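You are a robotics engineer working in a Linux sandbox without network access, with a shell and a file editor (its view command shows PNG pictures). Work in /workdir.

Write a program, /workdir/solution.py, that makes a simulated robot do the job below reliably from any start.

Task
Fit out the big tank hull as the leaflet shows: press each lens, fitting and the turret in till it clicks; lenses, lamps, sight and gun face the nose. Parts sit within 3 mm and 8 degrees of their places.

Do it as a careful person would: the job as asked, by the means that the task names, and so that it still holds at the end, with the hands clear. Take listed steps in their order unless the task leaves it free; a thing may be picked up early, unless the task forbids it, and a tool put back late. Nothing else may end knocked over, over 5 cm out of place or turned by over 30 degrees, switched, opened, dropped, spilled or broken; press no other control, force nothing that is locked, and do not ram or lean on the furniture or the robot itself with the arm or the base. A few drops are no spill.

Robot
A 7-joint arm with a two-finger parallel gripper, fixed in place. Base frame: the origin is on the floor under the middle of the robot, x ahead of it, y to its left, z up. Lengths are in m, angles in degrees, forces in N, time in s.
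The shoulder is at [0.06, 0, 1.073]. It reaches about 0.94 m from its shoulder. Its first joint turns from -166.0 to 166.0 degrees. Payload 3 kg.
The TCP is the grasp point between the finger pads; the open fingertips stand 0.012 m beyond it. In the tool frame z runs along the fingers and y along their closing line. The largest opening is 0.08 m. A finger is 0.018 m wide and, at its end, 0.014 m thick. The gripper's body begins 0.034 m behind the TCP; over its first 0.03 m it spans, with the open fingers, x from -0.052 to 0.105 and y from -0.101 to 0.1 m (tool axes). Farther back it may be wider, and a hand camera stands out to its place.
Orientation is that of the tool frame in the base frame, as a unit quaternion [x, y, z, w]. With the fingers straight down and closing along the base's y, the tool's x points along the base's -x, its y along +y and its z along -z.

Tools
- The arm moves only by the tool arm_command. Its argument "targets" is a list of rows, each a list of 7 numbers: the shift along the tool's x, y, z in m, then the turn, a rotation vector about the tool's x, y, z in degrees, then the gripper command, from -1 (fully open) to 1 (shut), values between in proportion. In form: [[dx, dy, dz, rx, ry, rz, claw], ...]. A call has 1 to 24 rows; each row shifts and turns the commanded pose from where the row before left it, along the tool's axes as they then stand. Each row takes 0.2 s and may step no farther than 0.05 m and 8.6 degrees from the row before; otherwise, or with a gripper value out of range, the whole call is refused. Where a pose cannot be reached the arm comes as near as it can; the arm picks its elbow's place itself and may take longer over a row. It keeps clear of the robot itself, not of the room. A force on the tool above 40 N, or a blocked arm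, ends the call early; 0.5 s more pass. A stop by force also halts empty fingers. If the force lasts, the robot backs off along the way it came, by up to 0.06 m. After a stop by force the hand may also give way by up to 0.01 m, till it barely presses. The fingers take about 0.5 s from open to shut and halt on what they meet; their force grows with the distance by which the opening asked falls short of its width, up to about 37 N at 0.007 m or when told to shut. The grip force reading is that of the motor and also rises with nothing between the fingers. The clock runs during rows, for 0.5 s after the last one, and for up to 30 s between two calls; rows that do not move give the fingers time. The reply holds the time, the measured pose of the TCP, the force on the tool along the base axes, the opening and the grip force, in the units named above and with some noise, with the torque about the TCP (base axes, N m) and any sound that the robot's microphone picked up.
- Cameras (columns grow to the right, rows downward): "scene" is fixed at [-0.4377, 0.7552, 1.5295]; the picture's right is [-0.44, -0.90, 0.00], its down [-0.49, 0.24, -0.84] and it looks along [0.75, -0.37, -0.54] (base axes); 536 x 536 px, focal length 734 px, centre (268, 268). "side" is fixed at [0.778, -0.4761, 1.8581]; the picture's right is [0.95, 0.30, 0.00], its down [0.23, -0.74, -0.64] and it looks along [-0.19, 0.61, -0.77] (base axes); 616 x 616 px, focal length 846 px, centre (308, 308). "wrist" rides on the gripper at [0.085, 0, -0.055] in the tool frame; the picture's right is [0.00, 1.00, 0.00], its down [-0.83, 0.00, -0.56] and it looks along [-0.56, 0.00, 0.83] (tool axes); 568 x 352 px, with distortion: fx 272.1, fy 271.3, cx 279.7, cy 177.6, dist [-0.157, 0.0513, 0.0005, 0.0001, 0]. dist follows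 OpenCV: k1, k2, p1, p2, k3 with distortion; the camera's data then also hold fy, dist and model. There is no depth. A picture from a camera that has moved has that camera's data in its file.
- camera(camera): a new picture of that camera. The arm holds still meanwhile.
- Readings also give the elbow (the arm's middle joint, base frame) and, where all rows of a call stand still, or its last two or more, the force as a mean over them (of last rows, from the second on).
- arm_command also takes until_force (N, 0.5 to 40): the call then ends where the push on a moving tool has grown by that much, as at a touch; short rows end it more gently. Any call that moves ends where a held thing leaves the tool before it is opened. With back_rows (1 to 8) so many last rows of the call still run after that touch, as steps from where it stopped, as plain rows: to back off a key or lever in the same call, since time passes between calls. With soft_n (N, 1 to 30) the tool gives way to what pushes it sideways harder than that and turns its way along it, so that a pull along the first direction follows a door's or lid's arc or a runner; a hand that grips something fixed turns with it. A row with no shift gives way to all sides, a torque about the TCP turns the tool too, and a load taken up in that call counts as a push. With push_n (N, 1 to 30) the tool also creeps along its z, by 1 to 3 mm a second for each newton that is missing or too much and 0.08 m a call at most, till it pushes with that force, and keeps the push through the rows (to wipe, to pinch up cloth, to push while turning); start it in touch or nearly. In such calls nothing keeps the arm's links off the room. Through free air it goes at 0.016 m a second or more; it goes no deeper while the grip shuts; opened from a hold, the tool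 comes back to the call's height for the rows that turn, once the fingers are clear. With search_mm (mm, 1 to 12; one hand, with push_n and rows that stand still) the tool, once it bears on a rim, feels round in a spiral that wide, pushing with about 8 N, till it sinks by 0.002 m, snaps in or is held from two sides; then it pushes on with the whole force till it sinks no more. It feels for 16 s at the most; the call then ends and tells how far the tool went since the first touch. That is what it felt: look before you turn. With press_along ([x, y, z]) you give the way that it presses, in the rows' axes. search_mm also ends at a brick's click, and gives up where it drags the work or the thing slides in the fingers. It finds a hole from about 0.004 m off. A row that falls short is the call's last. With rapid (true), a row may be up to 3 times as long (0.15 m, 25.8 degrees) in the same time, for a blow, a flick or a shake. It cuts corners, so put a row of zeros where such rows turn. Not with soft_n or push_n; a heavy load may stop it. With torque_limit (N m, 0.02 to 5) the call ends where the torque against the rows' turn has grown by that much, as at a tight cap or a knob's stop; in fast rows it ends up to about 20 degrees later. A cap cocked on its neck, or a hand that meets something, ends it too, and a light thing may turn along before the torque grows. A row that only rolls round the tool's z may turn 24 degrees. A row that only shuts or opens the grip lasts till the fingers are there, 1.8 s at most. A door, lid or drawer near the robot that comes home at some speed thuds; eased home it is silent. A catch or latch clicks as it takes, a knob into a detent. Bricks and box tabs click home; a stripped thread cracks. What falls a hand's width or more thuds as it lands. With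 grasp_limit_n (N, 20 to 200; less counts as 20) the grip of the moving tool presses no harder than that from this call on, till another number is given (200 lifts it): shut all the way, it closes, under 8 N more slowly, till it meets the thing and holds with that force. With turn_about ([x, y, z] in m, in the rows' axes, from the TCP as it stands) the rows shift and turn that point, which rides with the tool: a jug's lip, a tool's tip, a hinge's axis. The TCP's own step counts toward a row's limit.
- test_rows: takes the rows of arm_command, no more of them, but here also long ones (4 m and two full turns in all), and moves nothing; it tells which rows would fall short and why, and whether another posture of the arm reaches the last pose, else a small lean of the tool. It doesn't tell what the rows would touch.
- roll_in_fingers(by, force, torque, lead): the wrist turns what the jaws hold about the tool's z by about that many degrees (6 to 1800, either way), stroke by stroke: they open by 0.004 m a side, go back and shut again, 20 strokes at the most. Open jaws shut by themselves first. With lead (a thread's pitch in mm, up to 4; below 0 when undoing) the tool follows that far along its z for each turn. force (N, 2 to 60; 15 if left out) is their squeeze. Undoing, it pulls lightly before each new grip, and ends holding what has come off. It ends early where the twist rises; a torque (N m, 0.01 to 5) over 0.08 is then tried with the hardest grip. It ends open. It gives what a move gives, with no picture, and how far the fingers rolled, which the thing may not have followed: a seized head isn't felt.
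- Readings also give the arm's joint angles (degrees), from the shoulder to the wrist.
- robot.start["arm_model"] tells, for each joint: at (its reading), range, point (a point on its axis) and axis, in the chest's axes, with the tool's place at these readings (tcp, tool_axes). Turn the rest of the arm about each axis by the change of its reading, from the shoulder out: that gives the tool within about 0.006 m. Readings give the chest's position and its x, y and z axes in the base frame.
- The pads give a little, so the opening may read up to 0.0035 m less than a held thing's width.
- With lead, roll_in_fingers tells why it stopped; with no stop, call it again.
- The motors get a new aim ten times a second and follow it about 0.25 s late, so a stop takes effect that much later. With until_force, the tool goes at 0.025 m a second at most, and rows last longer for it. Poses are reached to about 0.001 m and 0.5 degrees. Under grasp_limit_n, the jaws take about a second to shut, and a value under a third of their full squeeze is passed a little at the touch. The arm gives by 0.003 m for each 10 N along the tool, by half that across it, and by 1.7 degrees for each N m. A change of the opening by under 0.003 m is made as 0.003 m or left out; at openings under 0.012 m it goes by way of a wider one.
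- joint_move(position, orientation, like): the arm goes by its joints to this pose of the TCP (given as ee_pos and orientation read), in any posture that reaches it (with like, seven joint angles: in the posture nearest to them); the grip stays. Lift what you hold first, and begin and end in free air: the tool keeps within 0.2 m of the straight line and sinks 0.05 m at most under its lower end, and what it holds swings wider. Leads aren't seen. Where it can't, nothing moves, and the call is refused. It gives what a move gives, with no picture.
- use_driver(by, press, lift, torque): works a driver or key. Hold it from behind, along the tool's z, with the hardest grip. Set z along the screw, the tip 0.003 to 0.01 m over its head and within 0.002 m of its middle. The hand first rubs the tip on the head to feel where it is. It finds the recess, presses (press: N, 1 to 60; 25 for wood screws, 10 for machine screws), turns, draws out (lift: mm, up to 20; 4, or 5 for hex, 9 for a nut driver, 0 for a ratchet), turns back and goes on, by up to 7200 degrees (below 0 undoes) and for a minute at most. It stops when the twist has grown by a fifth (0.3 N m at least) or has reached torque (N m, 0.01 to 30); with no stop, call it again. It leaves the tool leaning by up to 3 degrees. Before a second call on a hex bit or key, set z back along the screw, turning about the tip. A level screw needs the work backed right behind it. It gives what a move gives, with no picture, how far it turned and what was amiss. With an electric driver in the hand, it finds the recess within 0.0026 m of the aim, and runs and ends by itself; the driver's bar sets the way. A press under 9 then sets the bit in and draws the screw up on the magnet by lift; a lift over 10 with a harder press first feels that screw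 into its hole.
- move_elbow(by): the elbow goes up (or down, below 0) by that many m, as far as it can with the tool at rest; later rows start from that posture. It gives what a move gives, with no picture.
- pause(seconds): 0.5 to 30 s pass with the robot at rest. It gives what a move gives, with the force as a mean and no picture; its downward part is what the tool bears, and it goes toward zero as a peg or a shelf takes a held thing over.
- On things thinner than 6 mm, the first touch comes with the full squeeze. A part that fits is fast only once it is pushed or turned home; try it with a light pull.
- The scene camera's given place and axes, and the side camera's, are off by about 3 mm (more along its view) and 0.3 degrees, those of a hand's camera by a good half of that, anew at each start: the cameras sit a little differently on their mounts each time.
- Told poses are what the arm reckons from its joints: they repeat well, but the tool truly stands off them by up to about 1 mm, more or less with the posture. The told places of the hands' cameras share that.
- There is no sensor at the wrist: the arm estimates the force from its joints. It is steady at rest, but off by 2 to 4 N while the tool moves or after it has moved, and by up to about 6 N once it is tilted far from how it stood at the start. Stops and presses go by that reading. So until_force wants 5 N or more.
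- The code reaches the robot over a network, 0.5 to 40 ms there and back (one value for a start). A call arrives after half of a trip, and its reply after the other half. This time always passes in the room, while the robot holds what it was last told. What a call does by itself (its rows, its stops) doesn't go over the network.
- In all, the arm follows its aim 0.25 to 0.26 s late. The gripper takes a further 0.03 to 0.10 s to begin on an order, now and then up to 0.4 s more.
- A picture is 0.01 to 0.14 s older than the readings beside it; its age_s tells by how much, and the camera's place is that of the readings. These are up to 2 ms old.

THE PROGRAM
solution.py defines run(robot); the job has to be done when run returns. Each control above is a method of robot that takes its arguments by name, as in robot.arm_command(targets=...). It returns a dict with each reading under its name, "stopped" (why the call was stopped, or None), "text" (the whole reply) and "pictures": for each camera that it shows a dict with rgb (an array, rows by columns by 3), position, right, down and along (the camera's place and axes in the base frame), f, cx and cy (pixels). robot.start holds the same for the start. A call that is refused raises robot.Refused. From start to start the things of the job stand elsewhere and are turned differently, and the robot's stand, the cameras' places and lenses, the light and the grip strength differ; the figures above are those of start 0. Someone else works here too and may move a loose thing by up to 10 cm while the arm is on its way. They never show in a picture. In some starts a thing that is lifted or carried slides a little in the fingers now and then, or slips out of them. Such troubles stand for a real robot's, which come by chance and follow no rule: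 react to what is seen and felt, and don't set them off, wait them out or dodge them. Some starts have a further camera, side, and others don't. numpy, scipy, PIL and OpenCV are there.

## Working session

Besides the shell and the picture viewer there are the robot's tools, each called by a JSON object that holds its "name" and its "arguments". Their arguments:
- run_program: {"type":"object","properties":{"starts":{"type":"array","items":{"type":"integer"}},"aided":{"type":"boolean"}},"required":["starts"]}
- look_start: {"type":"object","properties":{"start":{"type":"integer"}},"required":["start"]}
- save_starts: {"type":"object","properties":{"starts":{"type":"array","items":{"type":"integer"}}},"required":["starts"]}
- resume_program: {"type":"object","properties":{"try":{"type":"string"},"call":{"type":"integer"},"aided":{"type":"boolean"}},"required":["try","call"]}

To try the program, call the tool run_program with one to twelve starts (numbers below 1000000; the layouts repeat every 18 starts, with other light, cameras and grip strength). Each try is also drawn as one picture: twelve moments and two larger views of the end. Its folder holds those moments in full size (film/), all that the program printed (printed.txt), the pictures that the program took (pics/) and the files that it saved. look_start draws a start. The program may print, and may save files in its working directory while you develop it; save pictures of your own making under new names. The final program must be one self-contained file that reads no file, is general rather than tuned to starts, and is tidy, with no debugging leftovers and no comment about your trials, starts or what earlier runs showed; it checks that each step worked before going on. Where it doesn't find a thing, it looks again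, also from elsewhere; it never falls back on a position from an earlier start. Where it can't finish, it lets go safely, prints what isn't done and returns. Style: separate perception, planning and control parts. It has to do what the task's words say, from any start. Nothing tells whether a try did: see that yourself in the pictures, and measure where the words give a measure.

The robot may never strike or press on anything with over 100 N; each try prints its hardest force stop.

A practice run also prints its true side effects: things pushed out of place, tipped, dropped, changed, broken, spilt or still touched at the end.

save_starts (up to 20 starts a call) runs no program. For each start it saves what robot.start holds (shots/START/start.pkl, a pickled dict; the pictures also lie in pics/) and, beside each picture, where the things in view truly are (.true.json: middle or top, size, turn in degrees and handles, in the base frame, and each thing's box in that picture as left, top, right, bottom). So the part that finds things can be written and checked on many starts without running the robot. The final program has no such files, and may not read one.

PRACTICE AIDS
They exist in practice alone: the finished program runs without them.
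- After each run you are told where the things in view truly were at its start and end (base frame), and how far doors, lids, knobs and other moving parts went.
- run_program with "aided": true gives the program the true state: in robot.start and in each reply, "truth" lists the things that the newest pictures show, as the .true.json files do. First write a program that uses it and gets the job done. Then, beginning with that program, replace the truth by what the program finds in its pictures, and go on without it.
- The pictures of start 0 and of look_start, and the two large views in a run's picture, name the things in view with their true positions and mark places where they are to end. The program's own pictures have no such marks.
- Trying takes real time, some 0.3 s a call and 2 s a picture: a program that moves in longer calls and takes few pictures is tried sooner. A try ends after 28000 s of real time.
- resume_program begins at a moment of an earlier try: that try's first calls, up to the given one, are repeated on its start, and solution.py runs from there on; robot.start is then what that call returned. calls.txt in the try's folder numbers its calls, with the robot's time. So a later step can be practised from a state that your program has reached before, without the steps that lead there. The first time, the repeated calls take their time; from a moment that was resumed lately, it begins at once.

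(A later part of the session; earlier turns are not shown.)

```bash
cd /workdir && ls && wc -l src/*.py && cat build.sh devlog.py && cat src/10_geometry.py src/20_edges.py
```

```text
Z.npy
ba.py
build.sh
c1.py
c2.py
c3.py
cal4.pkl
cal6_3.pkl
cal6_6.pkl
dev.py
devlog.py
ds.py
f1.py
h1.py
h2.py
l1.py
layouts.pkl
lib.py
m1.py
o1.py
p1.py
pfit.py
pics
runs
shots
solution.py
src
start0
t1.py
t2.py
t3.py
t4.py
t4.txt
t5.py
t6.py
v
x1.py
x2.py
x3.py
x4.py
x5.py
xlib.py
   79 src/10_geometry.py
  236 src/20_edges.py
  117 src/25_colours.py
  270 src/30_kit.py
  268 src/40_find.py
  208 src/50_plan.py
   70 src/60_arm.py
 1248 total
#!/bin/bash
cd /workdir; cat src/*.py devlog.py > lib.py; cat lib.py "$@" > solution.py


def log(*a):
    def f(x):
        if isinstance(x,(float,np.floating)): return '%.3g'%x
        if isinstance(x,np.ndarray): return '['+' '.join('%.1f'%v if abs(x).max()>1.5 else '%.3f'%v for v in x.ravel())+']'
        return str(x)
    with open('log.txt','a') as o: o.write(' '.join(map(f,a))+'\n')
"""Fit out the big model tank: lenses, lamps, lockers, grilles, drums, turret, cupola, sight.

Parts of this file: geometry, the kit's dimensions, perception, planning, control, the job.
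Lengths are in m and angles in degrees. A pose is a 4 x 4 matrix.
"""
import itertools
from dataclasses import dataclass, field

import cv2
import numpy as np
from scipy.spatial import ConvexHull
from scipy.spatial.transform import Rotation

MM = 0.001
X, Y, Z = np.eye(3)


# ======================================================================== geometry

def turn(axis, degrees):
    return Rotation.from_rotvec(np.asarray(axis, float) * degrees, degrees=True).as_matrix()


def turn_vector(rotation):
    return Rotation.from_matrix(rotation).as_rotvec(degrees=True)


def make_pose(place=(0, 0, 0), rotation=None):
    pose = np.eye(4)
    pose[:3, 3] = place
    if rotation is not None:
        pose[:3, :3] = rotation
    return pose


def inverse(pose):
    return make_pose(-pose[:3, :3].T @ pose[:3, 3], pose[:3, :3].T)


def apply(pose, points):
    return np.asarray(points, float) @ pose[:3, :3].T + pose[:3, 3]


def shifted(pose, shift):
    return make_pose(pose[:3, 3] + shift, pose[:3, :3])


def unit(vector):
    vector = np.asarray(vector, float)
    return vector / np.maximum(np.linalg.norm(vector, axis=-1, keepdims=True), 1e-12)


def heading(vector):
    return float(np.degrees(np.arctan2(vector[1], vector[0])))


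def wrap(degrees):
    return (degrees + 180.0) % 360.0 - 180.0


def difference(a, b):
    """Distance and angle between two poses."""
    return (float(np.linalg.norm(a[:3, 3] - b[:3, 3])),
            float(np.linalg.norm(turn_vector(a[:3, :3].T @ b[:3, :3]))))


def is_upright(pose):
    return pose[2, 2] > 0.98


def between(a, b, share):
    rotation = a[:3, :3] @ turn(turn_vector(a[:3, :3].T @ b[:3, :3]), share)
    return make_pose(a[:3, 3] + share * (b[:3, 3] - a[:3, 3]), rotation)


def pointing_down(yaw, lean=0.0):
    """Tool axes: fingers down, the hand camera looking toward yaw, the fingertips leant that way."""
    return turn(Z, yaw) @ turn(Y, -lean) @ np.diag([-1.0, 1.0, -1.0])


# ======================================================================== perception: pictures and edge models

class Picture:
    """An image with its camera model. For the hand camera, tool and opening tell where the hand was."""

    def __init__(self, data, pose=None, tool=None, opening=0.08):
        self.rgb = np.asarray(data["rgb"], np.float32)
        if pose is None:
            axes = np.stack([data["right"], data["down"], data["along"]], axis=1)
            pose = make_pose(data["position"], Rotation.from_matrix(axes).as_matrix())
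        self.pose, self.tool, self.opening = pose, tool, opening
        self.focal = np.array([data["f"], data.get("fy", data["f"])], float)
        self.centre = np.array([data["cx"], data["cy"]], float) - 0.5
        self.dist = np.asarray(data.get("dist", np.zeros(5)), float)
        self.size = np.array(self.rgb.shape[1::-1])

    @property
    def eye(self):
        return self.pose[:3, 3]

    def _distort(self, x, y):
        k1, k2, p1, p2, k3 = self.dist
        r2 = x * x + y * y
        gain = 1 + r2 * (k1 + r2 * (k2 + r2 * k3))
        return (x * gain + 2 * p1 * x * y + p2 * (r2 + 2 * x * x),
                y * gain + p1 * (r2 + 2 * y * y) + 2 * p2 * x * y)

    def project(self, points):
        local = (points - self.eye) @ self.pose[:3, :3]
        depth = np.maximum(local[..., 2], 1e-3)
        x, y = self._distort(np.clip(local[..., 0] / depth, -3, 3), np.clip(local[..., 1] / depth, -3, 3))
        return np.stack([x, y], axis=-1) * self.focal + self.centre

    def rays(self, pixels):
        seen = (np.asarray(pixels, float) - self.centre) / self.focal
        ideal = seen.copy()
        for _ in range(15):
            ideal += seen - np.stack(self._distort(ideal[..., 0], ideal[..., 1]), axis=-1)
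        return unit(np.concatenate([ideal, np.ones_like(ideal[..., :1])], axis=-1) @ self.pose[:3, :3].T)

    def on_level(self, pixels, height):
        rays = self.rays(pixels)
        return self.eye + rays * ((height - self.eye[2]) / np.minimum(rays[..., 2], -1e-3))[..., None]

    def inside(self, pixels, margin=3):
        return np.all((pixels > margin) & (pixels < self.size - 1 - margin), axis=-1)

    def colours(self, pixels):
        flat = np.ascontiguousarray(pixels, np.float32).reshape(-1, 2)
        grid = np.resize(flat, (-(-len(flat) // 512) * 512, 2)).reshape(-1, 512, 2)
        found = cv2.remap(self.rgb, grid, None, cv2.INTER_CUBIC, borderMode=cv2.BORDER_REPLICATE)
        return found.reshape(-1, 3)[:len(flat)].reshape(pixels.shape[:-1] + (3,))

    def behind_fingers(self, points, margin=0.6 * MM):
        """Which points the fingers hide from the hand camera."""
        hidden = np.zeros(points.shape[:-1], bool)
        if self.tool is not None:
            to_tool = inverse(self.tool)
            eye, local = apply(to_tool, self.eye), apply(to_tool, points)
            for low, high in finger_boxes(self.opening):
                hidden |= sight_crosses_box(eye, local, low - margin, high + margin)
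        return hidden

    def shows(self, points):
        return self.inside(self.project(points)) & ~self.behind_fingers(points)


def sight_crosses_box(eye, points, low, high):
    step = points - eye
    step = np.where(np.abs(step) < 1e-9, 1e-9, step)
    a, b = (low - eye) / step, (high - eye) / step
    enter, leave = np.minimum(a, b).max(axis=-1), np.maximum(a, b).min(axis=-1)
    return (enter < leave) & (enter < 1.0) & (leave > 0.0)


class Edges:
    """Short straight pieces of a thing's edges.

    faces holds the normals on both sides: a piece shows if one faces the eye, or, on a rounded
    surface (outline), if only one does. bright points to the lighter side where that is known.
    """

    def __init__(self):
        self.ends, self.faces = np.zeros((0, 2, 3)), np.zeros((0, 2, 3))
        self.bright, self.outline = np.zeros((0, 3)), np.zeros(0, bool)

    def add(self, a, b, faces=(Z, Z), bright=(0, 0, 0), outline=False, piece=4 * MM, trim=0.7 * MM):
        a, b = np.asarray(a, float), np.asarray(b, float)
        a, b = a + trim * unit(b - a), b - trim * unit(b - a)
        count = max(1, round(np.linalg.norm(b - a) / piece))
        points = np.linspace(a, b, count + 1)
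        self.ends = np.concatenate([self.ends, np.stack([points[:-1], points[1:]], axis=1)])
        self.faces = np.concatenate([self.faces, np.tile(unit(faces), (count, 1, 1))])
        self.bright = np.concatenate([self.bright, np.tile(bright, (count, 1))])
        self.outline = np.concatenate([self.outline, np.full(count, outline)])
        return self

    def join(self, other, pose):
        """Add another model's pieces, set at the pose."""
        self.ends = np.concatenate([self.ends, apply(pose, other.ends)])
        self.faces = np.concatenate([self.faces, other.faces @ pose[:3, :3].T])
        self.bright = np.concatenate([self.bright, other.bright @ pose[:3, :3].T])
        self.outline = np.concatenate([self.outline, other.outline])
        return self

    def showing(self, picture, pose, blocks=()):
        """Indices of the pieces that the picture can show; blocks are (pose, low, high) of things in the way."""
        ends = apply(pose, self.ends)
        middle = ends.mean(axis=1)
        toward = unit(picture.eye - middle)
        facing = np.einsum("nfk,nk->nf", self.faces @ pose[:3, :3].T, toward)
        seen = np.where(self.outline, facing.prod(axis=1) < 0, facing.max(axis=1) > 0.08)
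        seen &= np.abs((unit(ends[:, 1] - ends[:, 0]) * toward).sum(axis=1)) < 0.93
        seen &= picture.shows(ends).all(axis=1)
        for block_pose, low, high in blocks:
            back = inverse(block_pose)
            seen &= ~sight_crosses_box(apply(back, picture.eye), apply(back, middle), low, high)
        return np.flatnonzero(seen)


class EdgeScan:
    """How strong an edge the picture has at each offset across the pieces of a posed model."""

    STEP = 0.5

    def __init__(self, picture, edges, pose, reach, blocks=()):
        self.picture = picture
        self.index = edges.showing(picture, pose, blocks)
        ends = apply(pose, edges.ends[self.index])
        self.points = ends.mean(axis=1)
        self.pixels = picture.project(self.points)
        half = 0.5 * (picture.project(ends[:, 1]) - picture.project(ends[:, 0]))
        self.normal = unit(half)[:, ::-1] * [1, -1]
        self.offsets = np.arange(-reach, reach + 0.01, self.STEP)
        if not len(self.index):
            self.strength = np.zeros((0, len(self.offsets)))
            return
        across = np.arange(-reach - self.STEP, reach + self.STEP + 0.01, self.STEP)
        along = np.linspace(-0.8, 0.8, 5)
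        grid = (self.pixels[:, None, None] + across[None, :, None, None] * self.normal[:, None, None]
                + along[None, None, :, None] * half[:, None, None])
        profile = picture.colours(grid).mean(axis=2)
        level = profile.mean(axis=(1, 2), keepdims=True) + 40.0
        slope = (profile[:, 2:] - profile[:, :-2]) / (2 * self.STEP * level)
        bright = edges.bright[self.index] @ pose[:3, :3].T
        side = np.sign(((picture.project(self.points + MM * bright) - self.pixels) * self.normal).sum(axis=1))
        self.strength = np.where(side[:, None] == 0, np.sqrt((slope ** 2).mean(axis=2)),
                                 np.maximum(side[:, None] * slope.mean(axis=2), 0.0))

    def motion(self, moved_points):
        """Offsets across the pieces, in pixels, were their middles at moved_points."""
        return ((self.picture.project(moved_points) - self.pixels) * self.normal).sum(axis=-1)

    def peaks(self, width):
        """For each piece the offset and the strength of the best edge near it."""
        s = self.strength
        is_peak = (s[:, 1:-1] >= s[:, :-2]) & (s[:, 1:-1] > s[:, 2:])
        merit = is_peak * clarity(s[:, 1:-1]) * np.exp(-0.5 * (self.offsets[1:-1] / width) ** 2)
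        best, rows = merit.argmax(axis=1) + 1, np.arange(len(s))
        left, top, right = s[rows, best - 1], s[rows, best], s[rows, best + 1]
        fine = np.clip(0.5 * (right - left) / np.maximum(2 * top - left - right, 1e-9), -1, 1)
        return self.offsets[best] + self.STEP * fine, top * (merit[rows, best - 1] > 0)


def clarity(strength):
    """Edge strength squeezed to 0..1, so that faint edges count beside strong ones."""
    return strength / (strength + 0.04)


@dataclass
class Fit:
    pose: np.ndarray
    support: float      # share of the model's visible pieces that lie on an edge of the picture
    pieces: int


def fit_edges(pictures, edges, guess, spread, axes=np.eye(3), blocks=(), search=True):
    """The pose near guess that lays the model's edges on those of the pictures.

    spread holds how far off the guess may be: three shifts and three turns along the given axes.
    """
    spread = np.maximum(np.asarray(spread, float), 1e-7)
    random = np.random.default_rng(0)

    def posed(state):
        change = state * spread
        return make_pose(guess[:3, 3] + axes @ change[:3], turn(axes @ change[3:], 1.0) @ guess[:3, :3])

    def scan(state, reach):
        pose = posed(state)
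        scans = [EdgeScan(picture, edges, pose, reach, blocks) for picture in pictures]
        nudges = [posed(state + 0.01 * way) @ inverse(pose) for way in np.eye(6)]
        slopes = [np.stack([s.motion(apply(nudge, s.points)) / 0.01 for nudge in nudges], axis=1) for s in scans]
        return scans, np.concatenate(slopes)

    state = np.zeros(6)
    for scale in (1.0, 0.35) if search else ():
        _, slope = scan(state, 1.0)
        if len(slope) < 4:
            return Fit(guess, 0.0, 0)
        reach = float(np.clip(np.ceil(2.5 * scale * np.linalg.norm(slope, axis=1).max()), 3, 40))
        scans, slope = scan(state, reach)
        table = clarity(np.concatenate([s.strength for s in scans])).astype(np.float32)
        state = state + best_shift(table, slope / EdgeScan.STEP, state, scale, random)

    for width in (1.5, 1.0, 0.8, 0.8):
        scans, slope = scan(state, 3.0)
        if len(slope) < 4:
            return Fit(guess, 0.0, 0)
        offset, strength = map(np.concatenate, zip(*(s.peaks(width) for s in scans)))
        step = np.zeros(6)
        for _ in range(4):
            miss = offset - slope @ step
            weight = clarity(strength) ** 2 / (1 + (miss / (0.5 * width)) ** 2) ** 2 / 0.3 ** 2
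            step = np.linalg.solve((slope.T * weight) @ slope + np.eye(6), (slope.T * weight) @ offset - state)
        state = state + step
    on_edge = (np.abs(offset - slope @ step) < 0.8) & (strength > 0.015)
    return Fit(posed(state), float(on_edge.mean()), len(on_edge))


def best_shift(table, slope, state, scale, random):
    """Search, from coarse to fine, for the change of state that gathers most edge strength."""
    rows, middle = np.arange(len(table)), table.shape[1] // 2
    typical = max(float(np.median(np.linalg.norm(slope, axis=1))), 1e-3)
    seeds = np.zeros((1, 6))
    for radius in 1.2 * scale * 0.55 ** np.arange(6):
        blur = max(0.25 * radius * typical, 0.8)
        soft = cv2.GaussianBlur(table, (2 * int(3 * blur) + 1, 1), blur)
        tries = seeds[random.integers(len(seeds), size=1500)] + radius * random.normal(size=(1500, 6))
        tries = np.concatenate([seeds, tries])
        columns = np.clip(np.rint(tries @ slope.T).astype(int) + middle, 0, table.shape[1] - 1)
        merit = soft[rows, columns].mean(axis=1) - 0.002 * ((state + tries) ** 2).sum(axis=1)
        seeds = tries[np.argsort(-merit)[:20]]
    return seeds[0]
```

```bash
cd /workdir && cat src/25_colours.py src/30_kit.py
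```

```text
# ======================================================================== perception: colours and painted models

# For each material: log(red/green), log(blue/green) and log(lightness) against the fingers' grey, then their spreads.
MATERIALS = {
    "tray": ((-0.36, 0.56, -0.40), (0.12, 0.12, 0.35)),
    "navy": ((-0.55, 0.65, -1.20), (0.25, 0.22, 0.22)),
    "foil": ((-1.20, 0.25, -0.50), (0.20, 0.30, 0.35)),
    "mat": ((-0.30, -0.18, -0.80), (0.06, 0.06, 0.50)),
    "olive": ((-0.13, -0.28, -0.95), (0.06, 0.09, 0.50)),
    "tan": ((0.09, -0.26, -0.40), (0.05, 0.08, 0.50)),
    "dark": ((0.02, -0.03, -1.45), (0.09, 0.10, 0.50)),
    "shade": ((-0.12, 0.22, -1.40), (0.12, 0.15, 0.35)),
    "white": ((0.01, -0.03, 0.15), (0.06, 0.07, 0.30)),
    "yellow": ((0.20, -0.75, 0.00), (0.10, 0.20, 0.30)),
    "red": ((0.72, -0.10, -0.80), (0.20, 0.20, 0.50)),
    "other": ((0.00, 0.00, -0.50), (0.60, 0.60, 1.20))}


def log_colour(rgb):
    red, green, blue = np.moveaxis(np.maximum(rgb, 0.0) + 4.0, -1, 0)
    return np.stack([np.log(red / green), np.log(blue / green), np.log((red + green + blue) / 3)], axis=-1)


def reference_grey(picture):
    """The fingers' grey: seen directly by the hand camera, else judged from the white of table and walls."""
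    if picture.tool is None:
        colours = log_colour(picture.rgb[::4, ::4]).reshape(-1, 3)
        return np.median(colours[colours[:, 2] >= np.percentile(colours[:, 2], 75)], axis=0) - [0.01, -0.03, 0.35]
    spots = [(10 * MM, side * (picture.opening / 2 + y * MM), z * MM)
             for side in (1, -1) for y, z in ((16, -16), (18, -20), (19, -24))]
    return log_colour(np.median(picture.colours(picture.project(apply(picture.tool, spots))), axis=0))


class Paint:
    """For each pixel of a picture, how likely it shows each material."""

    def __init__(self, picture):
        self.picture = picture
        colour = log_colour(cv2.GaussianBlur(picture.rgb, (0, 0), 0.6)) - reference_grey(picture)
        colour[..., 0] = np.maximum(colour[..., 0], -1.2)
        odds = np.stack([np.exp(-0.5 * (((colour - mean) / spread) ** 2).sum(axis=-1)) / np.prod(spread) + 1e-12
                         for mean, spread in MATERIALS.values()])
        self.shares = dict(zip(MATERIALS, (odds / odds.sum(axis=0)).astype(np.float32)))
        self.open_view = np.ones(colour.shape[:2], np.float32)
        if picture.tool is not None:
            for low, high in finger_boxes(picture.opening):
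                corners = picture.project(apply(picture.tool, box_corners(*zip(low, high))))
                cv2.fillConvexPoly(self.open_view, cv2.convexHull(np.rint(corners).astype(np.int32)), 0.0)

    def of(self, materials):
        return sum((self.shares[name] for name in materials.split()), np.float32(0)) * self.open_view

    def at(self, materials, points):
        """The materials' share where the points show; zero outside the picture."""
        pixels = self.picture.project(points)
        columns, rows = np.moveaxis(np.clip(np.rint(pixels).astype(int), 0, self.picture.size - 1), -1, 0)
        return self.of(materials)[rows, columns] * self.picture.inside(pixels, 0)


class Patch:
    """A square of the picture round a point, coarsely sampled, on which a painted model is tried out."""

    SLACK, MARK_WEIGHT = 10, 2.0

    def __init__(self, paint, kind, point):
        self.picture, self.kind = paint.picture, kind
        self.cells = int(2.3 * kind.radius / kind.grain) + 8
        self.middle = self.picture.project(point)
        around = self.picture.project(point + kind.grain * np.concatenate([np.eye(3), -np.eye(3)]))
        self.cell = np.linalg.norm(around - self.middle, axis=1).max()
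        side = self.cells + 2 * self.SLACK
        warp = np.column_stack([self.cell * np.eye(2), self.middle - self.cell * (side - 1) / 2])

        def sample(image):
            soft = cv2.GaussianBlur(image, (0, 0), 0.4 * self.cell) if self.cell > 1.5 else image
            return cv2.warpAffine(soft, warp, (side, side), flags=cv2.INTER_LINEAR | cv2.WARP_INVERSE_MAP)

        own, maybe, seen = sample(paint.of(kind.own)), sample(paint.of(kind.maybe)), sample(paint.open_view)
        mark = sample(paint.of(kind.mark[0])) if kind.mark else np.zeros_like(own)
        self.gains = np.dstack([own + 0.1 * maybe, mark])
        self.costs = np.dstack([seen - 0.8 * maybe, seen, np.maximum(own, sample(paint.of("dark shade"))), mark])

    def _draw(self, pose, shapes):
        mask = np.zeros((2 * self.cells, 2 * self.cells), np.uint8)
        for corners in shapes:
            cells = (self.picture.project(apply(pose, corners)) - self.middle) / self.cell
            outline = cv2.convexHull(np.rint(16 * (2 * cells + self.cells - 0.5)).astype(np.int32))
            cv2.fillConvexPoly(mask, outline, 255, shift=4)
        return cv2.resize(mask, None, fx=0.5, fy=0.5, interpolation=cv2.INTER_AREA).astype(np.float32) / 255

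    def overlaps(self, pose):
        """How well the posed model covers its materials, and nothing else (0 to 1), for each shift in cells."""
        body, mark = self._draw(pose, self.kind.solids), self._draw(pose, [])
        if self.kind.mark_facing(pose, self.picture.eye) > 0:
            mark = np.minimum(self._draw(pose, [self.kind.mark[1]]), body)
        near = cv2.dilate(body, np.ones((11, 11)))
        plain, marked = body - mark, self.MARK_WEIGHT * mark
        ring, unmarked = near - cv2.dilate(body, np.ones((3, 3))), self.MARK_WEIGHT * near - marked
        gain = cv2.matchTemplate(self.gains, np.dstack([plain, marked]), cv2.TM_CCORR)
        cost = cv2.matchTemplate(self.costs, np.dstack([plain, marked, ring, unmarked]), cv2.TM_CCORR)
        return gain / np.maximum(cost, 0.5 * (plain + marked).sum() + 1e-6)

    def best_shift(self, pose):
        """The best overlap, and the pose shifted to it on its level."""
        overlaps = self.overlaps(pose)
        row, column = np.unravel_index(overlaps.argmax(), overlaps.shape)
        centre = apply(pose, self.kind.centre)
        pixel = self.picture.project(centre) + self.cell * (np.array([column, row]) - self.SLACK)
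        return float(overlaps.max()), shifted(pose, self.picture.on_level(pixel, centre[2]) - centre)


def overlap(paint, kind, pose):
    """How well the kind, at this pose, matches the picture's colours."""
    near = slice(Patch.SLACK - 1, Patch.SLACK + 2)
    return float(Patch(paint, kind, apply(pose, kind.centre)).overlaps(pose)[near, near].max())

# ======================================================================== the hand and the kit (figures in mm)

CAMERA_TILT = np.radians(34.2)
CAMERA_MOUNT = make_pose([0.085, 0.0, -0.055], np.array([
    [0.0, 1.0, 0.0],
    [-np.cos(CAMERA_TILT), 0.0, -np.sin(CAMERA_TILT)],
    [-np.sin(CAMERA_TILT), 0.0, np.cos(CAMERA_TILT)]]).T)


def finger_boxes(opening):
    """Boxes (low, high) in the tool frame that enclose the fingers."""
    boxes = []
    for side in (1, -1):
        for inner, outer, top, bottom, half in ((0, 13, -5.5, 10, 9.7), (7, 20, -14, -5, 10), (12, 27, -36, -14, 11)):
            y = sorted(side * (opening / 2 + d * MM) for d in (inner, outer))
            boxes.append((np.array([-half * MM, y[0], top * MM]), np.array([half * MM, y[1], bottom * MM])))
    return boxes


def pad_edges(opening):
    """The outline of the black pads as the hand camera sees it, in the tool frame."""
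    near, far, top, tip, thick = 11.17, -7.74, -6.1, 7.5, 8.0
    edges = Edges()
    for side in (1, -1):
        def point(x, depth, z):
            return np.array([x * MM, side * (opening / 2 + depth * MM), z * MM])
        edges.add(point(near, thick, top), point(near, thick, tip), (X, X), side * Y, piece=3 * MM, trim=1.5 * MM)
        edges.add(point(near, thick, top), point(far, thick, top), (-Z, -Z), side * Y, piece=3 * MM, trim=1.5 * MM)
        edges.add(point(near, 2, tip), point(near, thick, tip), (X, X), Z, piece=2 * MM)
        edges.add(point(far, 2, top), point(far, thick, top), (-Z, -Z), -X, piece=2 * MM)
    return edges


def locate_hand_camera(data, opening):
    """The hand camera's true pose in the tool frame, from where it sees the finger pads."""
    pads, to_camera = pad_edges(opening), inverse(CAMERA_MOUNT)
    seen = Edges().join(pads, to_camera)
    fit = fit_edges([Picture(data, np.eye(4))], seen, np.eye(4), [MM, MM, 2 * MM, 0.17, 0.17, 0.17])
    return CAMERA_MOUNT @ inverse(fit.pose)


def add_rim(edges, middle, size):
    """The chamfered rim of a socket for a foot of this size; middle is level with the rim's top."""
    inner = np.asarray(size, float) / 2 + 0.65
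    for half, drop, inward in ((inner + 1.95, 0.0, 1), (inner, 1.65, -1)):
        for out, along, far, long in ((X, Y, half[0], half[1]), (Y, X, half[1], half[0])):
            for side in (1, -1):
                centre = np.asarray(middle, float) + side * out * far - Z * drop
                face = Z if inward > 0 else Z - 1.65 * side * out
                edges.add((centre - along * long) * MM, (centre + along * long) * MM, (face, face),
                          -inward * side * out, piece=4.5 * MM, trim=MM)


def add_prism(edges, profile, half_width, rounded=False):
    """A (y, z) profile, counter-clockwise, drawn out along x."""
    points = np.array([[0.0, y, z] for y, z in profile]) * MM
    normals = np.cross(np.roll(points, -1, axis=0) - points, X)
    reach = X * half_width * MM
    for i, (a, b) in enumerate(zip(points, np.roll(points, -1, axis=0))):
        edges.add(a - reach, a + reach, (normals[i - 1], normals[i]), outline=rounded, piece=3.5 * MM)
        for side in (1, -1):
            edges.add(a + side * reach, b + side * reach, (side * X, normals[i]), piece=3 * MM,
                      trim=0.0 if rounded else 0.7 * MM)
    return edges


def add_circle(edges, middle, radius, faces, step=15, bright=0):
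    """A level circle; faces gives the two normals from the outward direction."""
    for angle in range(0, 360, step):
        a, out, b = (turn(Z, angle + share * step) @ X for share in (0, 0.5, 1))
        edges.add((middle + a * radius) * MM, (middle + b * radius) * MM, faces(out), bright * out,
                  piece=1.0, trim=0.0)


def box_corners(x, y, z):
    return np.array(list(itertools.product(x, y, z)), float)


def circle(radius, count=24):
    angles = np.arange(count) * 2 * np.pi / count
    return radius * np.stack([np.cos(angles), np.sin(angles)], axis=1)


@dataclass(eq=False)
class Kind:
    """A kind of thing. Its frame: origin under the middle of its foot, z up, its face or nose toward -y."""
    name: str
    edges: Edges
    solids: list            # corners of its convex pieces, the main one first
    turns: tuple            # turns about z that leave it the same
    own: str                # materials that give it away
    maybe: str              # materials that it may also show, by shade or mirroring
    mark: tuple = None      # a material and the corners of its patch, counter-clockwise

    def __post_init__(self):
        self.corners = np.concatenate(self.solids)
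        self.size = np.ptp(self.solids[0], axis=0)
        self.centre = self.solids[0].min(axis=0) + self.size / 2
        self.grain = float(self.size.min()) / 12
        self.radius = float(np.linalg.norm(self.corners - self.centre, axis=1).max())

    def angle(self, a, b):
        """The angle between two poses of this kind, given its symmetry."""
        return min(difference(a @ make_pose(rotation=turn(Z, angle)), b)[1] for angle in self.turns)

    def mark_facing(self, pose, eye):
        """How squarely the mark faces the eye: 1 at best, 0 or less if it cannot be seen."""
        if not self.mark:
            return 0.0
        a, b, c = apply(pose, self.mark[1][:3])
        return float(unit(np.cross(b - a, c - b)) @ unit(eye - a))


def block_kind(name, half_x, half_y, height, own, maybe, slope=None, face=None):
    """A block. slope: the height at which its sloping face begins and the y at which it ends; face: what is on it."""
    front = [(slope[1], height), (-half_y, slope[0])] if slope else [(-half_y, height)]
    edges = add_prism(Edges(), [(-half_y, 1.0), (half_y, 1.0), (half_y, height)] + front, half_x)
    corners = [(x, y, z) for x in (-half_x, half_x) for y, z in [(-half_y, 0), (half_y, 0), (half_y, height)] + front]
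    mark = None
    if slope:
        upper, lower = (np.array([0.0, y, z]) for y, z in front)
        outline = circle(4.1, 12) if face == "yellow" else np.array([(-1, -1), (1, -1), (1, 1), (-1, 1)]) * [half_x - 0.8, 3.7]
        mark = (face, ((upper + lower) / 2 + outline @ np.stack([X, unit(upper - lower)])) * MM)
    return Kind(name, edges, [np.array(corners) * MM], (0,) if slope else (0, 180), own, maybe, mark)


def drum_kind():
    profile = circle(8.45) + [0, 12.7]
    edges = add_prism(Edges(), profile, 15.05, rounded=True)
    for side in (1, -1):
        face = side * Y - 0.3 * Z
        edges.add(np.array([-13, 7 * side, 1]) * MM, np.array([13, 7 * side, 1]) * MM, (face, face))
    corners = [(x, y, z) for x in (-15, 15) for y, z in profile] + list(box_corners((-13, 13), (-7, 7), (0,)))
    return Kind("drum", edges, [np.array(corners) * MM], (0, 180), "red", "other shade")


def cupola_kind():
    edges = Edges()
    add_circle(edges, Z * 0.3, 9.55, lambda out: (out, -Z))
    add_circle(edges, Z * 9.7, 9.55, lambda out: (out, out))
    add_circle(edges, Z * 12.0, 8.7, lambda out: (Z, Z))
    for angle in range(0, 360, 15):
        out = turn(Z, angle) @ X * 9.55
        edges.add(out * MM, (out + Z * 9.7) * MM, (turn(Z, 7.5) @ out, turn(Z, -7.5) @ out), outline=True)
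    corners = [(x, y, z) for z in (0, 12) for x, y in circle(9.5)]
    return Kind("cupola", edges, [np.array(corners) * MM], tuple(range(0, 360, 15)), "olive", "mat dark shade other")


SIGHT_RIM = np.array([-11.05, -9.55, 40.1])
CUPOLA_PEG = np.array([11.05, 14.55, 36.6])
GUN_HEIGHT, GUN_RADIUS, GUN_TIP = 26.8, 3.2, -141.5


def turret_kind():
    def ring(points, z):
        return np.array([(x, y, z) for x, y in points] + [(-x, y, z) for x, y in points[::-1]]) * MM
    roof = ring([(10.1, -29.1), (25.0, -14.4), (26.0, 13.6), (21.3, 41.2)], 36.6)
    skirt = ring([(10.2, -32.5), (26.9, -15.8), (28.2, 14.8), (23.6, 42.4)], 17.5)
    edges = Edges()
    for i in range(8):
        j = (i + 1) % 8
        wall = np.cross(skirt[j] - skirt[i], roof[i] - skirt[i])
        edges.add(roof[i], roof[j], (Z, wall))
        if i != 7:
            edges.add(skirt[i], skirt[j], (wall, wall))
    add_rim(edges, SIGHT_RIM, (14, 16))
    mantlet = np.array([(8.05, -31.7, 32.2), (8.05, -38.75, 32.2), (-8.05, -38.75, 32.2), (-8.05, -31.7, 32.2)]) * MM
    for a, b in zip(mantlet, mantlet[1:]):
        edges.add(a, b)
    for angle in range(0, 360, 20):
        out = turn(Y, angle) @ X
        for start, end in ((-43, -77), (-105, -135)):
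            edges.add((out * GUN_RADIUS + [0, start, GUN_HEIGHT]) * MM, (out * GUN_RADIUS + [0, end, GUN_HEIGHT]) * MM,
                      (turn(Y, -10) @ out, turn(Y, 10) @ out), outline=True, piece=6 * MM)
    foot = np.array([(x, y, 0.0) for x, y in circle(25.0)]) * MM
    gun = np.array([(x, y, GUN_HEIGHT + z) for y in (-30, GUN_TIP) for x, z in circle(GUN_RADIUS + 0.3, 8)]) * MM
    return Kind("turret", edges, [np.concatenate([roof, skirt, foot]), gun], (0,), "tan", "white olive mat dark shade other")


KINDS = {kind.name: kind for kind in (
    block_kind("lens", 8.0, 5.5, 14.0, "navy foil", "tray shade dark other", (6.5, -1.05), "foil"),
    block_kind("lamp", 7.0, 6.05, 15.2, "white yellow", "tray navy mat olive tan dark shade other", (6.4, -1.8), "yellow"),
    block_kind("locker", 6.05, 18.1, 13.9, "olive", "mat dark shade other"),
    block_kind("grille", 13.1, 16.1, 12.0, "dark shade", "white other"),
    drum_kind(),
    turret_kind(),
    cupola_kind(),
    block_kind("sight", 7.05, 8.0, 15.0, "dark shade foil", "navy other", (7.2, -3.45), "foil"))}

# For each pair of the hull's sockets: x, y, height of the rim's top, size of the foot that it takes.
HULL_SOCKETS = {"lens": (26.0, -57.0, 55.6, (16, 11)),
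                "lamp": (46.05, -85.05, 55.0, (14, 12.3)),
                "locker": (50.4, -0.95, 55.6, (12.2, 36.2)),
                "grille": (22.0, 59.05, 55.3, (26.1, 32.1)),
                "drum": (21.0, 104.05, 47.7, (26, 13.9))}
TURRET_HOLE = np.array([0.0, -8.6, 50.7])


def hull_kind():
    edges = Edges()
    for x, y, top, size in HULL_SOCKETS.values():
        for side in (1, -1):
            add_rim(edges, (side * x, y, top), size)
    add_circle(edges, TURRET_HOLE, 26.05, lambda out: (Z, Z), step=12, bright=1)
    profile = [(-85, 0), (-122, 26), (-94, 52), (114, 50), (118, 26), (85, 0)]
    corners = np.array([(x, y, z) for x in (-58, 58) for y, z in profile]) * MM
    hole = (TURRET_HOLE + np.pad(circle(26.0), ((0, 0), (0, 1)))) * MM
    return Kind("hull", edges, [corners], (0,), "tan", "white olive dark shade other red foil navy", ("dark", hole))


HULL = hull_kind()
DECK_HEIGHT = 51 * MM


def hull_boxes():
    """Boxes (low, high) that enclose the bare hull."""
    boxes = [((-60, -122, 0), (60, 82, 51)), ((-42, 82, 0), (42, 125, 43)),
             ((-60, 82, 0), (-42, 118, 51)), ((42, 82, 0), (60, 118, 51))]
    for x, y, top, (width, length) in HULL_SOCKETS.values():
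        for middle in (x, -x):
            boxes.append(((middle - width / 2 - 2.6, y - length / 2 - 2.6, 0),
                          (middle + width / 2 + 2.6, y + length / 2 + 2.6, top)))
    return [(np.array(low) * MM, np.array(high) * MM) for low, high in boxes]


@dataclass(eq=False)
class Slot:
    """A place for a part: its pose there in its carrier's frame, and how deep it goes in."""
    kind: Kind
    seat: np.ndarray
    depth: float
    carrier: "Slot" = None      # the turret's slot, or None for the hull itself
    filled: bool = False


def leaflet_slots():
    """All places, in the order of the leaflet's steps."""
    def slot(name, mouth, depth, carrier=None):
        return Slot(KINDS[name], make_pose((mouth - Z * depth) * MM), depth * MM, carrier)
    slots = [slot(name, np.array([side * x, y, top]), 3.0 if name == "drum" else 3.7)
             for name, (x, y, top, _) in HULL_SOCKETS.items() for side in (1, -1)]
    turret = slot("turret", TURRET_HOLE, 9.7)
    return slots + [turret, slot("cupola", CUPOLA_PEG + 7 * Z, 7.0, turret), slot("sight", SIGHT_RIM, 3.7, turret)]


@dataclass(eq=False)
class Hold:
    """A way to pinch a part."""
    axis: np.ndarray        # the line along which the fingers close
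    width: float
    aim: np.ndarray         # the tool's z passes through this point
    tip: float              # height of the fingers' lowest point over the part's foot
    rolls: bool = False     # the part is round between the fingers, so the hand may lean toward either finger
    presses: bool = True    # the part can be pressed home in this hold


def make_hold(axis, width, aim, tip, **options):
    return Hold(axis, width * MM, np.array(aim, float) * MM, tip * MM, **options)


HOLDS = {"lens": [make_hold(X, 16.0, (0, 0, 17), 4.7)],
         "lamp": [make_hold(X, 14.0, (0, 0, 17), 4.7)],
         "locker": [make_hold(X, 12.1, (0, 0, 17), 4.7), make_hold(Y, 36.2, (0, 0, 17), 4.7)],
         "grille": [make_hold(X, 26.2, (0, 0, 17), 4.7), make_hold(Y, 32.2, (0, 0, 17), 4.7)],
         "drum": [make_hold(X, 30.4, (0, 0, 16), 7.3), make_hold(Y, 16.9, (0, 0, 12.7), 7.0, rolls=True)],
         "turret": [make_hold(X, 54.5, (0, 0, 38), 25.6),
                    make_hold(X, 2 * GUN_RADIUS, (0, -58, GUN_HEIGHT), 17.0, presses=False)],
         "cupola": [make_hold(turn(Z, angle) @ X, 19.0, (0, 0, 14), 2.0) for angle in (0, 45, 90, 135)],
         "sight": [make_hold(X, 14.1, (0, 0, 17), 4.7)]}
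```

```bash
cd /workdir && cat src/40_find.py
```

```text
# ======================================================================== perception: finding things

USUAL_MAT_HEIGHT = 0.7415       # a first guess; the fit of the hull tells the true height
TRAY_FLOOR = 3.7 * MM           # over the mat
SHARP_RANGE = 0.34              # small parts are told apart up to this distance from the hand camera
GOOD_MERIT = 0.4


@dataclass(eq=False)
class Thing:
    kind: Kind
    pose: np.ndarray
    merit: float = 1.0

    @property
    def place(self):
        return self.pose[:3, 3]

    @property
    def middle(self):
        return apply(self.pose, self.kind.centre)

    def boxes(self, margin=0.0):
        return [(self.pose, solid.min(axis=0) - margin, solid.max(axis=0) + margin) for solid in self.kind.solids]

    def covers(self, point, margin=5 * MM):
        return gap(point[None], self.boxes()) < margin


def gap(points, boxes):
    """The least distance from the points to the boxes (pose, low, high); below zero inside one."""
    least = np.inf
    for pose, low, high in boxes:
        beyond = np.abs(apply(inverse(pose), points) - (low + high) / 2) - (high - low) / 2
        distances = np.linalg.norm(np.maximum(beyond, 0), axis=1) + np.minimum(beyond.max(axis=1), 0)
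        least = min(least, distances.min())
    return least


def level_grid(centre, half, step, height):
    ticks = np.arange(-half, half + step / 2, step)
    x, y = np.meshgrid(ticks + centre[0], ticks + centre[1])
    return np.stack([x, y, np.full_like(x, height)], axis=-1)


def find_work_area(pictures, reach):
    """The middle of the green mat with its blue trays, or None."""
    grid = level_grid(reach.shoulder, 1.1, 0.01, USUAL_MAT_HEIGHT)
    best_area, best = 60, None
    for paint in map(Paint, pictures):
        mat, tray = paint.at("mat", grid) > 0.5, paint.at("tray", grid) > 0.5
        count, labels = cv2.connectedComponents(cv2.dilate((mat | tray).astype(np.uint8), np.ones((5, 5))))
        for label in range(1, count):
            region = labels == label
            area, middle = min((mat & region).sum(), (tray & region).sum()), grid[region].mean(axis=0)
            if area > best_area and 0.3 < reach.radius(middle) < 0.95:
                best_area, best = area, middle
    return best


class Floor:
    """A map of the mat and the trays round the hull. The leaflet stands behind the mat's far edge."""

    STEP = 4 * MM

    def __init__(self, paints, hull, bearing):
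        self.level = float(hull.place[2])
        self.grid = level_grid(hull.place, 0.52, self.STEP, self.level)
        mat, tray = (cv2.morphologyEx((np.max([paint.at(name, self.grid) for paint in paints], axis=0) > 0.5)
                                      .astype(np.uint8), cv2.MORPH_OPEN, np.ones((3, 3))) for name in ("mat", "tray"))
        _, regions = cv2.connectedComponents(cv2.dilate(mat | tray, np.ones((7, 7))))
        near_hull = np.linalg.norm(self.grid - hull.place, axis=-1) < 0.2
        work = regions == np.bincount(regions[near_hull & (mat > 0)], minlength=1).argmax()
        mat, tray = mat * work, tray * work
        self._find_back(np.concatenate([self.grid[mat > 0], apply(hull.pose, HULL.corners * [1, 1, 0])]), bearing)

        count, labels, stats, _ = cv2.connectedComponentsWithStats(tray)
        trays = [self._filled(labels == label) for label in range(1, count)
                 if stats[label, cv2.CC_STAT_AREA] * self.STEP ** 2 > 0.012]
        self.trays = [self.grid[shape > 0].mean(axis=0) for shape in trays]
        any_tray = np.max(trays + [np.zeros_like(tray)], axis=0)
        rim = cv2.getStructuringElement(cv2.MORPH_ELLIPSE, (11, 11))
        self.mat = self._filled(mat > 0)
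        self.heights = np.full(mat.shape, np.nan)
        self.heights[cv2.erode(self.mat, rim) > cv2.dilate(any_tray, rim)] = self.level
        self.heights[cv2.erode(any_tray, rim) > 0] = self.level + TRAY_FLOOR

    @staticmethod
    def _filled(mask):
        shape = np.zeros(mask.shape, np.uint8)
        if mask.any():
            cv2.fillConvexPoly(shape, cv2.convexHull(np.argwhere(mask)[:, ::-1].astype(np.int32)), 1)
        return shape

    def _find_back(self, points, bearing):
        ways = np.array([turn(Z, bearing + angle) @ X for angle in range(-50, 51)])
        depths = points @ ways.T
        edges = np.percentile(depths, 99.8, axis=0)
        best = np.argmax((depths > edges - 0.012).sum(axis=0))
        self.outward, self.back = ways[best], edges[best]

    def flat_height(self, points):
        """The height of the floor under the points if all lie over one flat stretch of it, else None."""
        columns, rows = np.rint((points - self.grid[0, 0])[:, :2] / self.STEP).astype(int).clip(0, len(self.grid) - 1).T
        heights = self.heights[rows, columns]
        return float(heights[0]) if np.all(heights == heights[0]) else None

    def past_back(self, points):
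        """How far the points reach into the room behind the mat, where the leaflet leans back."""
        return float(np.max(points @ self.outward - self.back - 0.33 * (points[:, 2] - self.level)))


def blobs(paint, kind, height):
    """Pixels in the middle of patches of the kind's materials that have a fitting size."""
    picture = paint.picture
    mask = cv2.morphologyEx((paint.of(kind.own) > 0.5).astype(np.uint8), cv2.MORPH_CLOSE, np.ones((3, 3)))
    _, _, stats, middles = cv2.connectedComponentsWithStats(mask)
    for area, middle in zip(stats[1:, cv2.CC_STAT_AREA], middles[1:]):
        if area >= 8 and picture.rays(middle)[2] < -0.3:
            point = picture.on_level(middle, height + kind.centre[2])
            scale = picture.focal[0] / np.linalg.norm(point - picture.eye)
            if 0.08 < area / (scale ** 2 * np.prod(np.sort(kind.size)[1:])) < 3.0:
                yield middle


def search_outline(paint, kind, pixel, height, rests):
    """A few unlike poses, best first, that lay the kind's outline on the patch at this pixel."""
    tried = []
    for rest in rests:
        point = paint.picture.on_level(pixel, height + apply(rest, kind.centre)[2])
        patch = Patch(paint, kind, point)
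        for yaw in range(0, 360 // len(kind.turns) if is_upright(rest) else 360, 10):
            pose = make_pose(rotation=turn(Z, yaw)) @ rest
            tried.append(patch.best_shift(shifted(pose, point - apply(pose, kind.centre))))
    tried.sort(key=lambda entry: -entry[0])
    poses = []
    for score, pose in tried:
        if score > max(0.4, 0.8 * tried[0][0]) and all(kind.angle(pose, other) > 25 for other in poses):
            poses.append(pose)
    return poses[:4]


def polish_outline(paint, kind, pose):
    pivot = make_pose(apply(pose, kind.centre))
    patch = Patch(paint, kind, pivot[:3, 3])
    return max((patch.best_shift(pivot @ make_pose(rotation=turn(Z, angle)) @ inverse(pivot) @ pose)
                for angle in (-6, -3, 0, 3, 6)), key=lambda entry: entry[0])[1]


def settle(paint, kind, guess, shift, twist):
    """The part that rests near guess, fitted by its edges and judged by its edges and colours."""
    if len(kind.turns) > 2 and is_upright(guess):
        twist = 0.0
    fit = fit_edges([paint.picture], kind.edges, guess, [shift, shift, 0.2 * MM, 0, 0, twist])
    return Thing(kind, fit.pose, fit.support * overlap(paint, kind, fit.pose) * min(1.0, fit.pieces / 12))


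def floor_height(paint, kind, pixel, level):
    """The height of the tray or mat that surrounds the patch at this pixel, or None."""
    around = paint.picture.on_level(pixel, level + kind.centre[2])
    around = around + np.pad(circle(0.6 * np.linalg.norm(kind.size) + 3 * MM), ((0, 0), (0, 1)))
    tray, mat = paint.at("tray", around).mean(), paint.at("mat", around).mean()
    if tray + mat < 0.3:
        return None
    return level + (TRAY_FLOOR if tray > 0.6 * mat else 0.0)


def in_plain_view(picture, part, others):
    """Whether the picture shows the whole of the part, near enough and not behind the other things."""
    corners = apply(part.pose, part.kind.solids[0])
    hidden = ~picture.shows(corners)
    for pose, low, high in (box for other in others for box in other.boxes(-MM)):
        hidden |= sight_crosses_box(apply(inverse(pose), picture.eye), apply(inverse(pose), corners), low, high)
    return hidden.mean() < 0.15 and np.linalg.norm(part.middle - picture.eye) < SHARP_RANGE + part.kind.radius


def find_parts(paint, kinds, level, tank):
    """The loose parts that the picture shows on the trays and the mat; tank lists the hull and what is on it."""
    picture, found = paint.picture, []
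    for kind in kinds:
        for pixel in blobs(paint, kind, level):
            height = floor_height(paint, kind, pixel, level)
            rough = Thing(kind, make_pose(picture.on_level(pixel, level + kind.centre[2]) - kind.centre))
            if height is None or not in_plain_view(picture, rough, tank):
                continue
            for pose in search_outline(paint, kind, pixel, height, [np.eye(4)]):
                part = settle(paint, kind, polish_outline(paint, kind, pose), 1.5 * kind.grain, 4.0)
                if kind.mark and kind.mark_facing(part.pose, picture.eye) < 0.15:
                    part.merit *= 0.7
                found.append(part)
    kept = []
    for part in sorted(found, key=lambda part: -part.merit - 2 * part.kind.radius):
        if part.merit > GOOD_MERIT and not any(other.covers(part.middle) for other in kept):
            kept.append(part)
    return kept


def fit_tank(picture, guess, fitted, shift, twist, hiding=()):
    """Fit the hull, with the parts that are on it (fitted, in its frame), near guess."""
    edges = Edges().join(HULL.edges, np.eye(4))
    for part in fitted:
        edges.join(part.kind.edges, part.pose)
    blocks = [box for part in fitted for box in Thing(part.kind, guess @ part.pose).boxes(-MM)]
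    blocks += [box for thing in hiding for box in thing.boxes(MM)]
    upright = make_pose(guess[:3, 3], turn(Z, heading(guess[:3, 0])))
    return fit_edges([picture], edges, upright, [shift, shift, 0.5 * shift, 0.1, 0.1, twist], blocks=blocks)


def find_hull(paint, level, fitted, hiding=()):
    found = []
    for pixel in blobs(paint, HULL, level):
        if floor_height(paint, HULL, pixel, level) is None:
            continue
        for pose in search_outline(paint, HULL, pixel, level, [np.eye(4)])[:1]:
            for reverse in (0, 180):
                guess = pose @ make_pose(rotation=turn(Z, reverse))
                guess = polish_outline(paint, HULL, polish_outline(paint, HULL, guess))
                fit = fit_tank(paint.picture, guess, fitted, 4 * MM, 2.0, hiding)
                if fit.pieces > 150 and fit.support > 0.58:
                    found.append(Thing(HULL, fit.pose, fit.support))
    return max(found, key=lambda hull: hull.merit, default=None)


class Bench:
    """What is known of the work: the hull, its slots, the floor and the loose parts."""

    def __init__(self):
        self.hull, self.floor, self.loose = None, None, []
        self.slots = leaflet_slots()

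    def seat(self, slot):
        return (self.seat(slot.carrier) if slot.carrier else self.hull.pose) @ slot.seat

    def fitted(self):
        """The parts that are in, in the hull's frame."""
        return [Thing(slot.kind, (slot.carrier.seat if slot.carrier else np.eye(4)) @ slot.seat)
                for slot in self.slots if slot.filled]

    def tank(self):
        return [self.hull] + [Thing(part.kind, self.hull.pose @ part.pose) for part in self.fitted()]

    def obstacles(self, but=None):
        things = [thing for thing in self.tank()[1:] + self.loose if thing is not but]
        return [(self.hull.pose, *box) for box in hull_boxes()] + [box for thing in things for box in thing.boxes()]

    def top(self):
        return max(apply(thing.pose, thing.kind.corners)[:, 2].max() for thing in self.tank() + self.loose)

    def take_stock(self, paint):
        """Bring the list of loose parts up to date with a picture."""
        tank = self.tank()
        kinds = list(dict.fromkeys(slot.kind for slot in self.slots if not slot.filled))
        seen = find_parts(paint, kinds, self.floor.level, tank)
        unseen = [part for part in self.loose if not in_plain_view(paint.picture, part, tank)
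                  and not any(other.covers(part.middle) for other in seen)]
        self.loose = unseen + seen

    def follow_hull(self, picture, hiding=()):
        """Correct the hull's pose from a close picture; tells whether it was found near its last place."""
        for shift, twist in ((1.2 * MM, 0.6), (6 * MM, 3.0)):
            fit = fit_tank(picture, self.hull.pose, self.fitted(), shift, twist, hiding)
            log("hull", fit.support, fit.pieces, (fit.pose - self.hull.pose)[:3, 3] * 1e3)
            if fit.pieces >= 30 and fit.support > 0.6:
                self.hull = Thing(HULL, fit.pose, fit.support)
                return True
        return False
```

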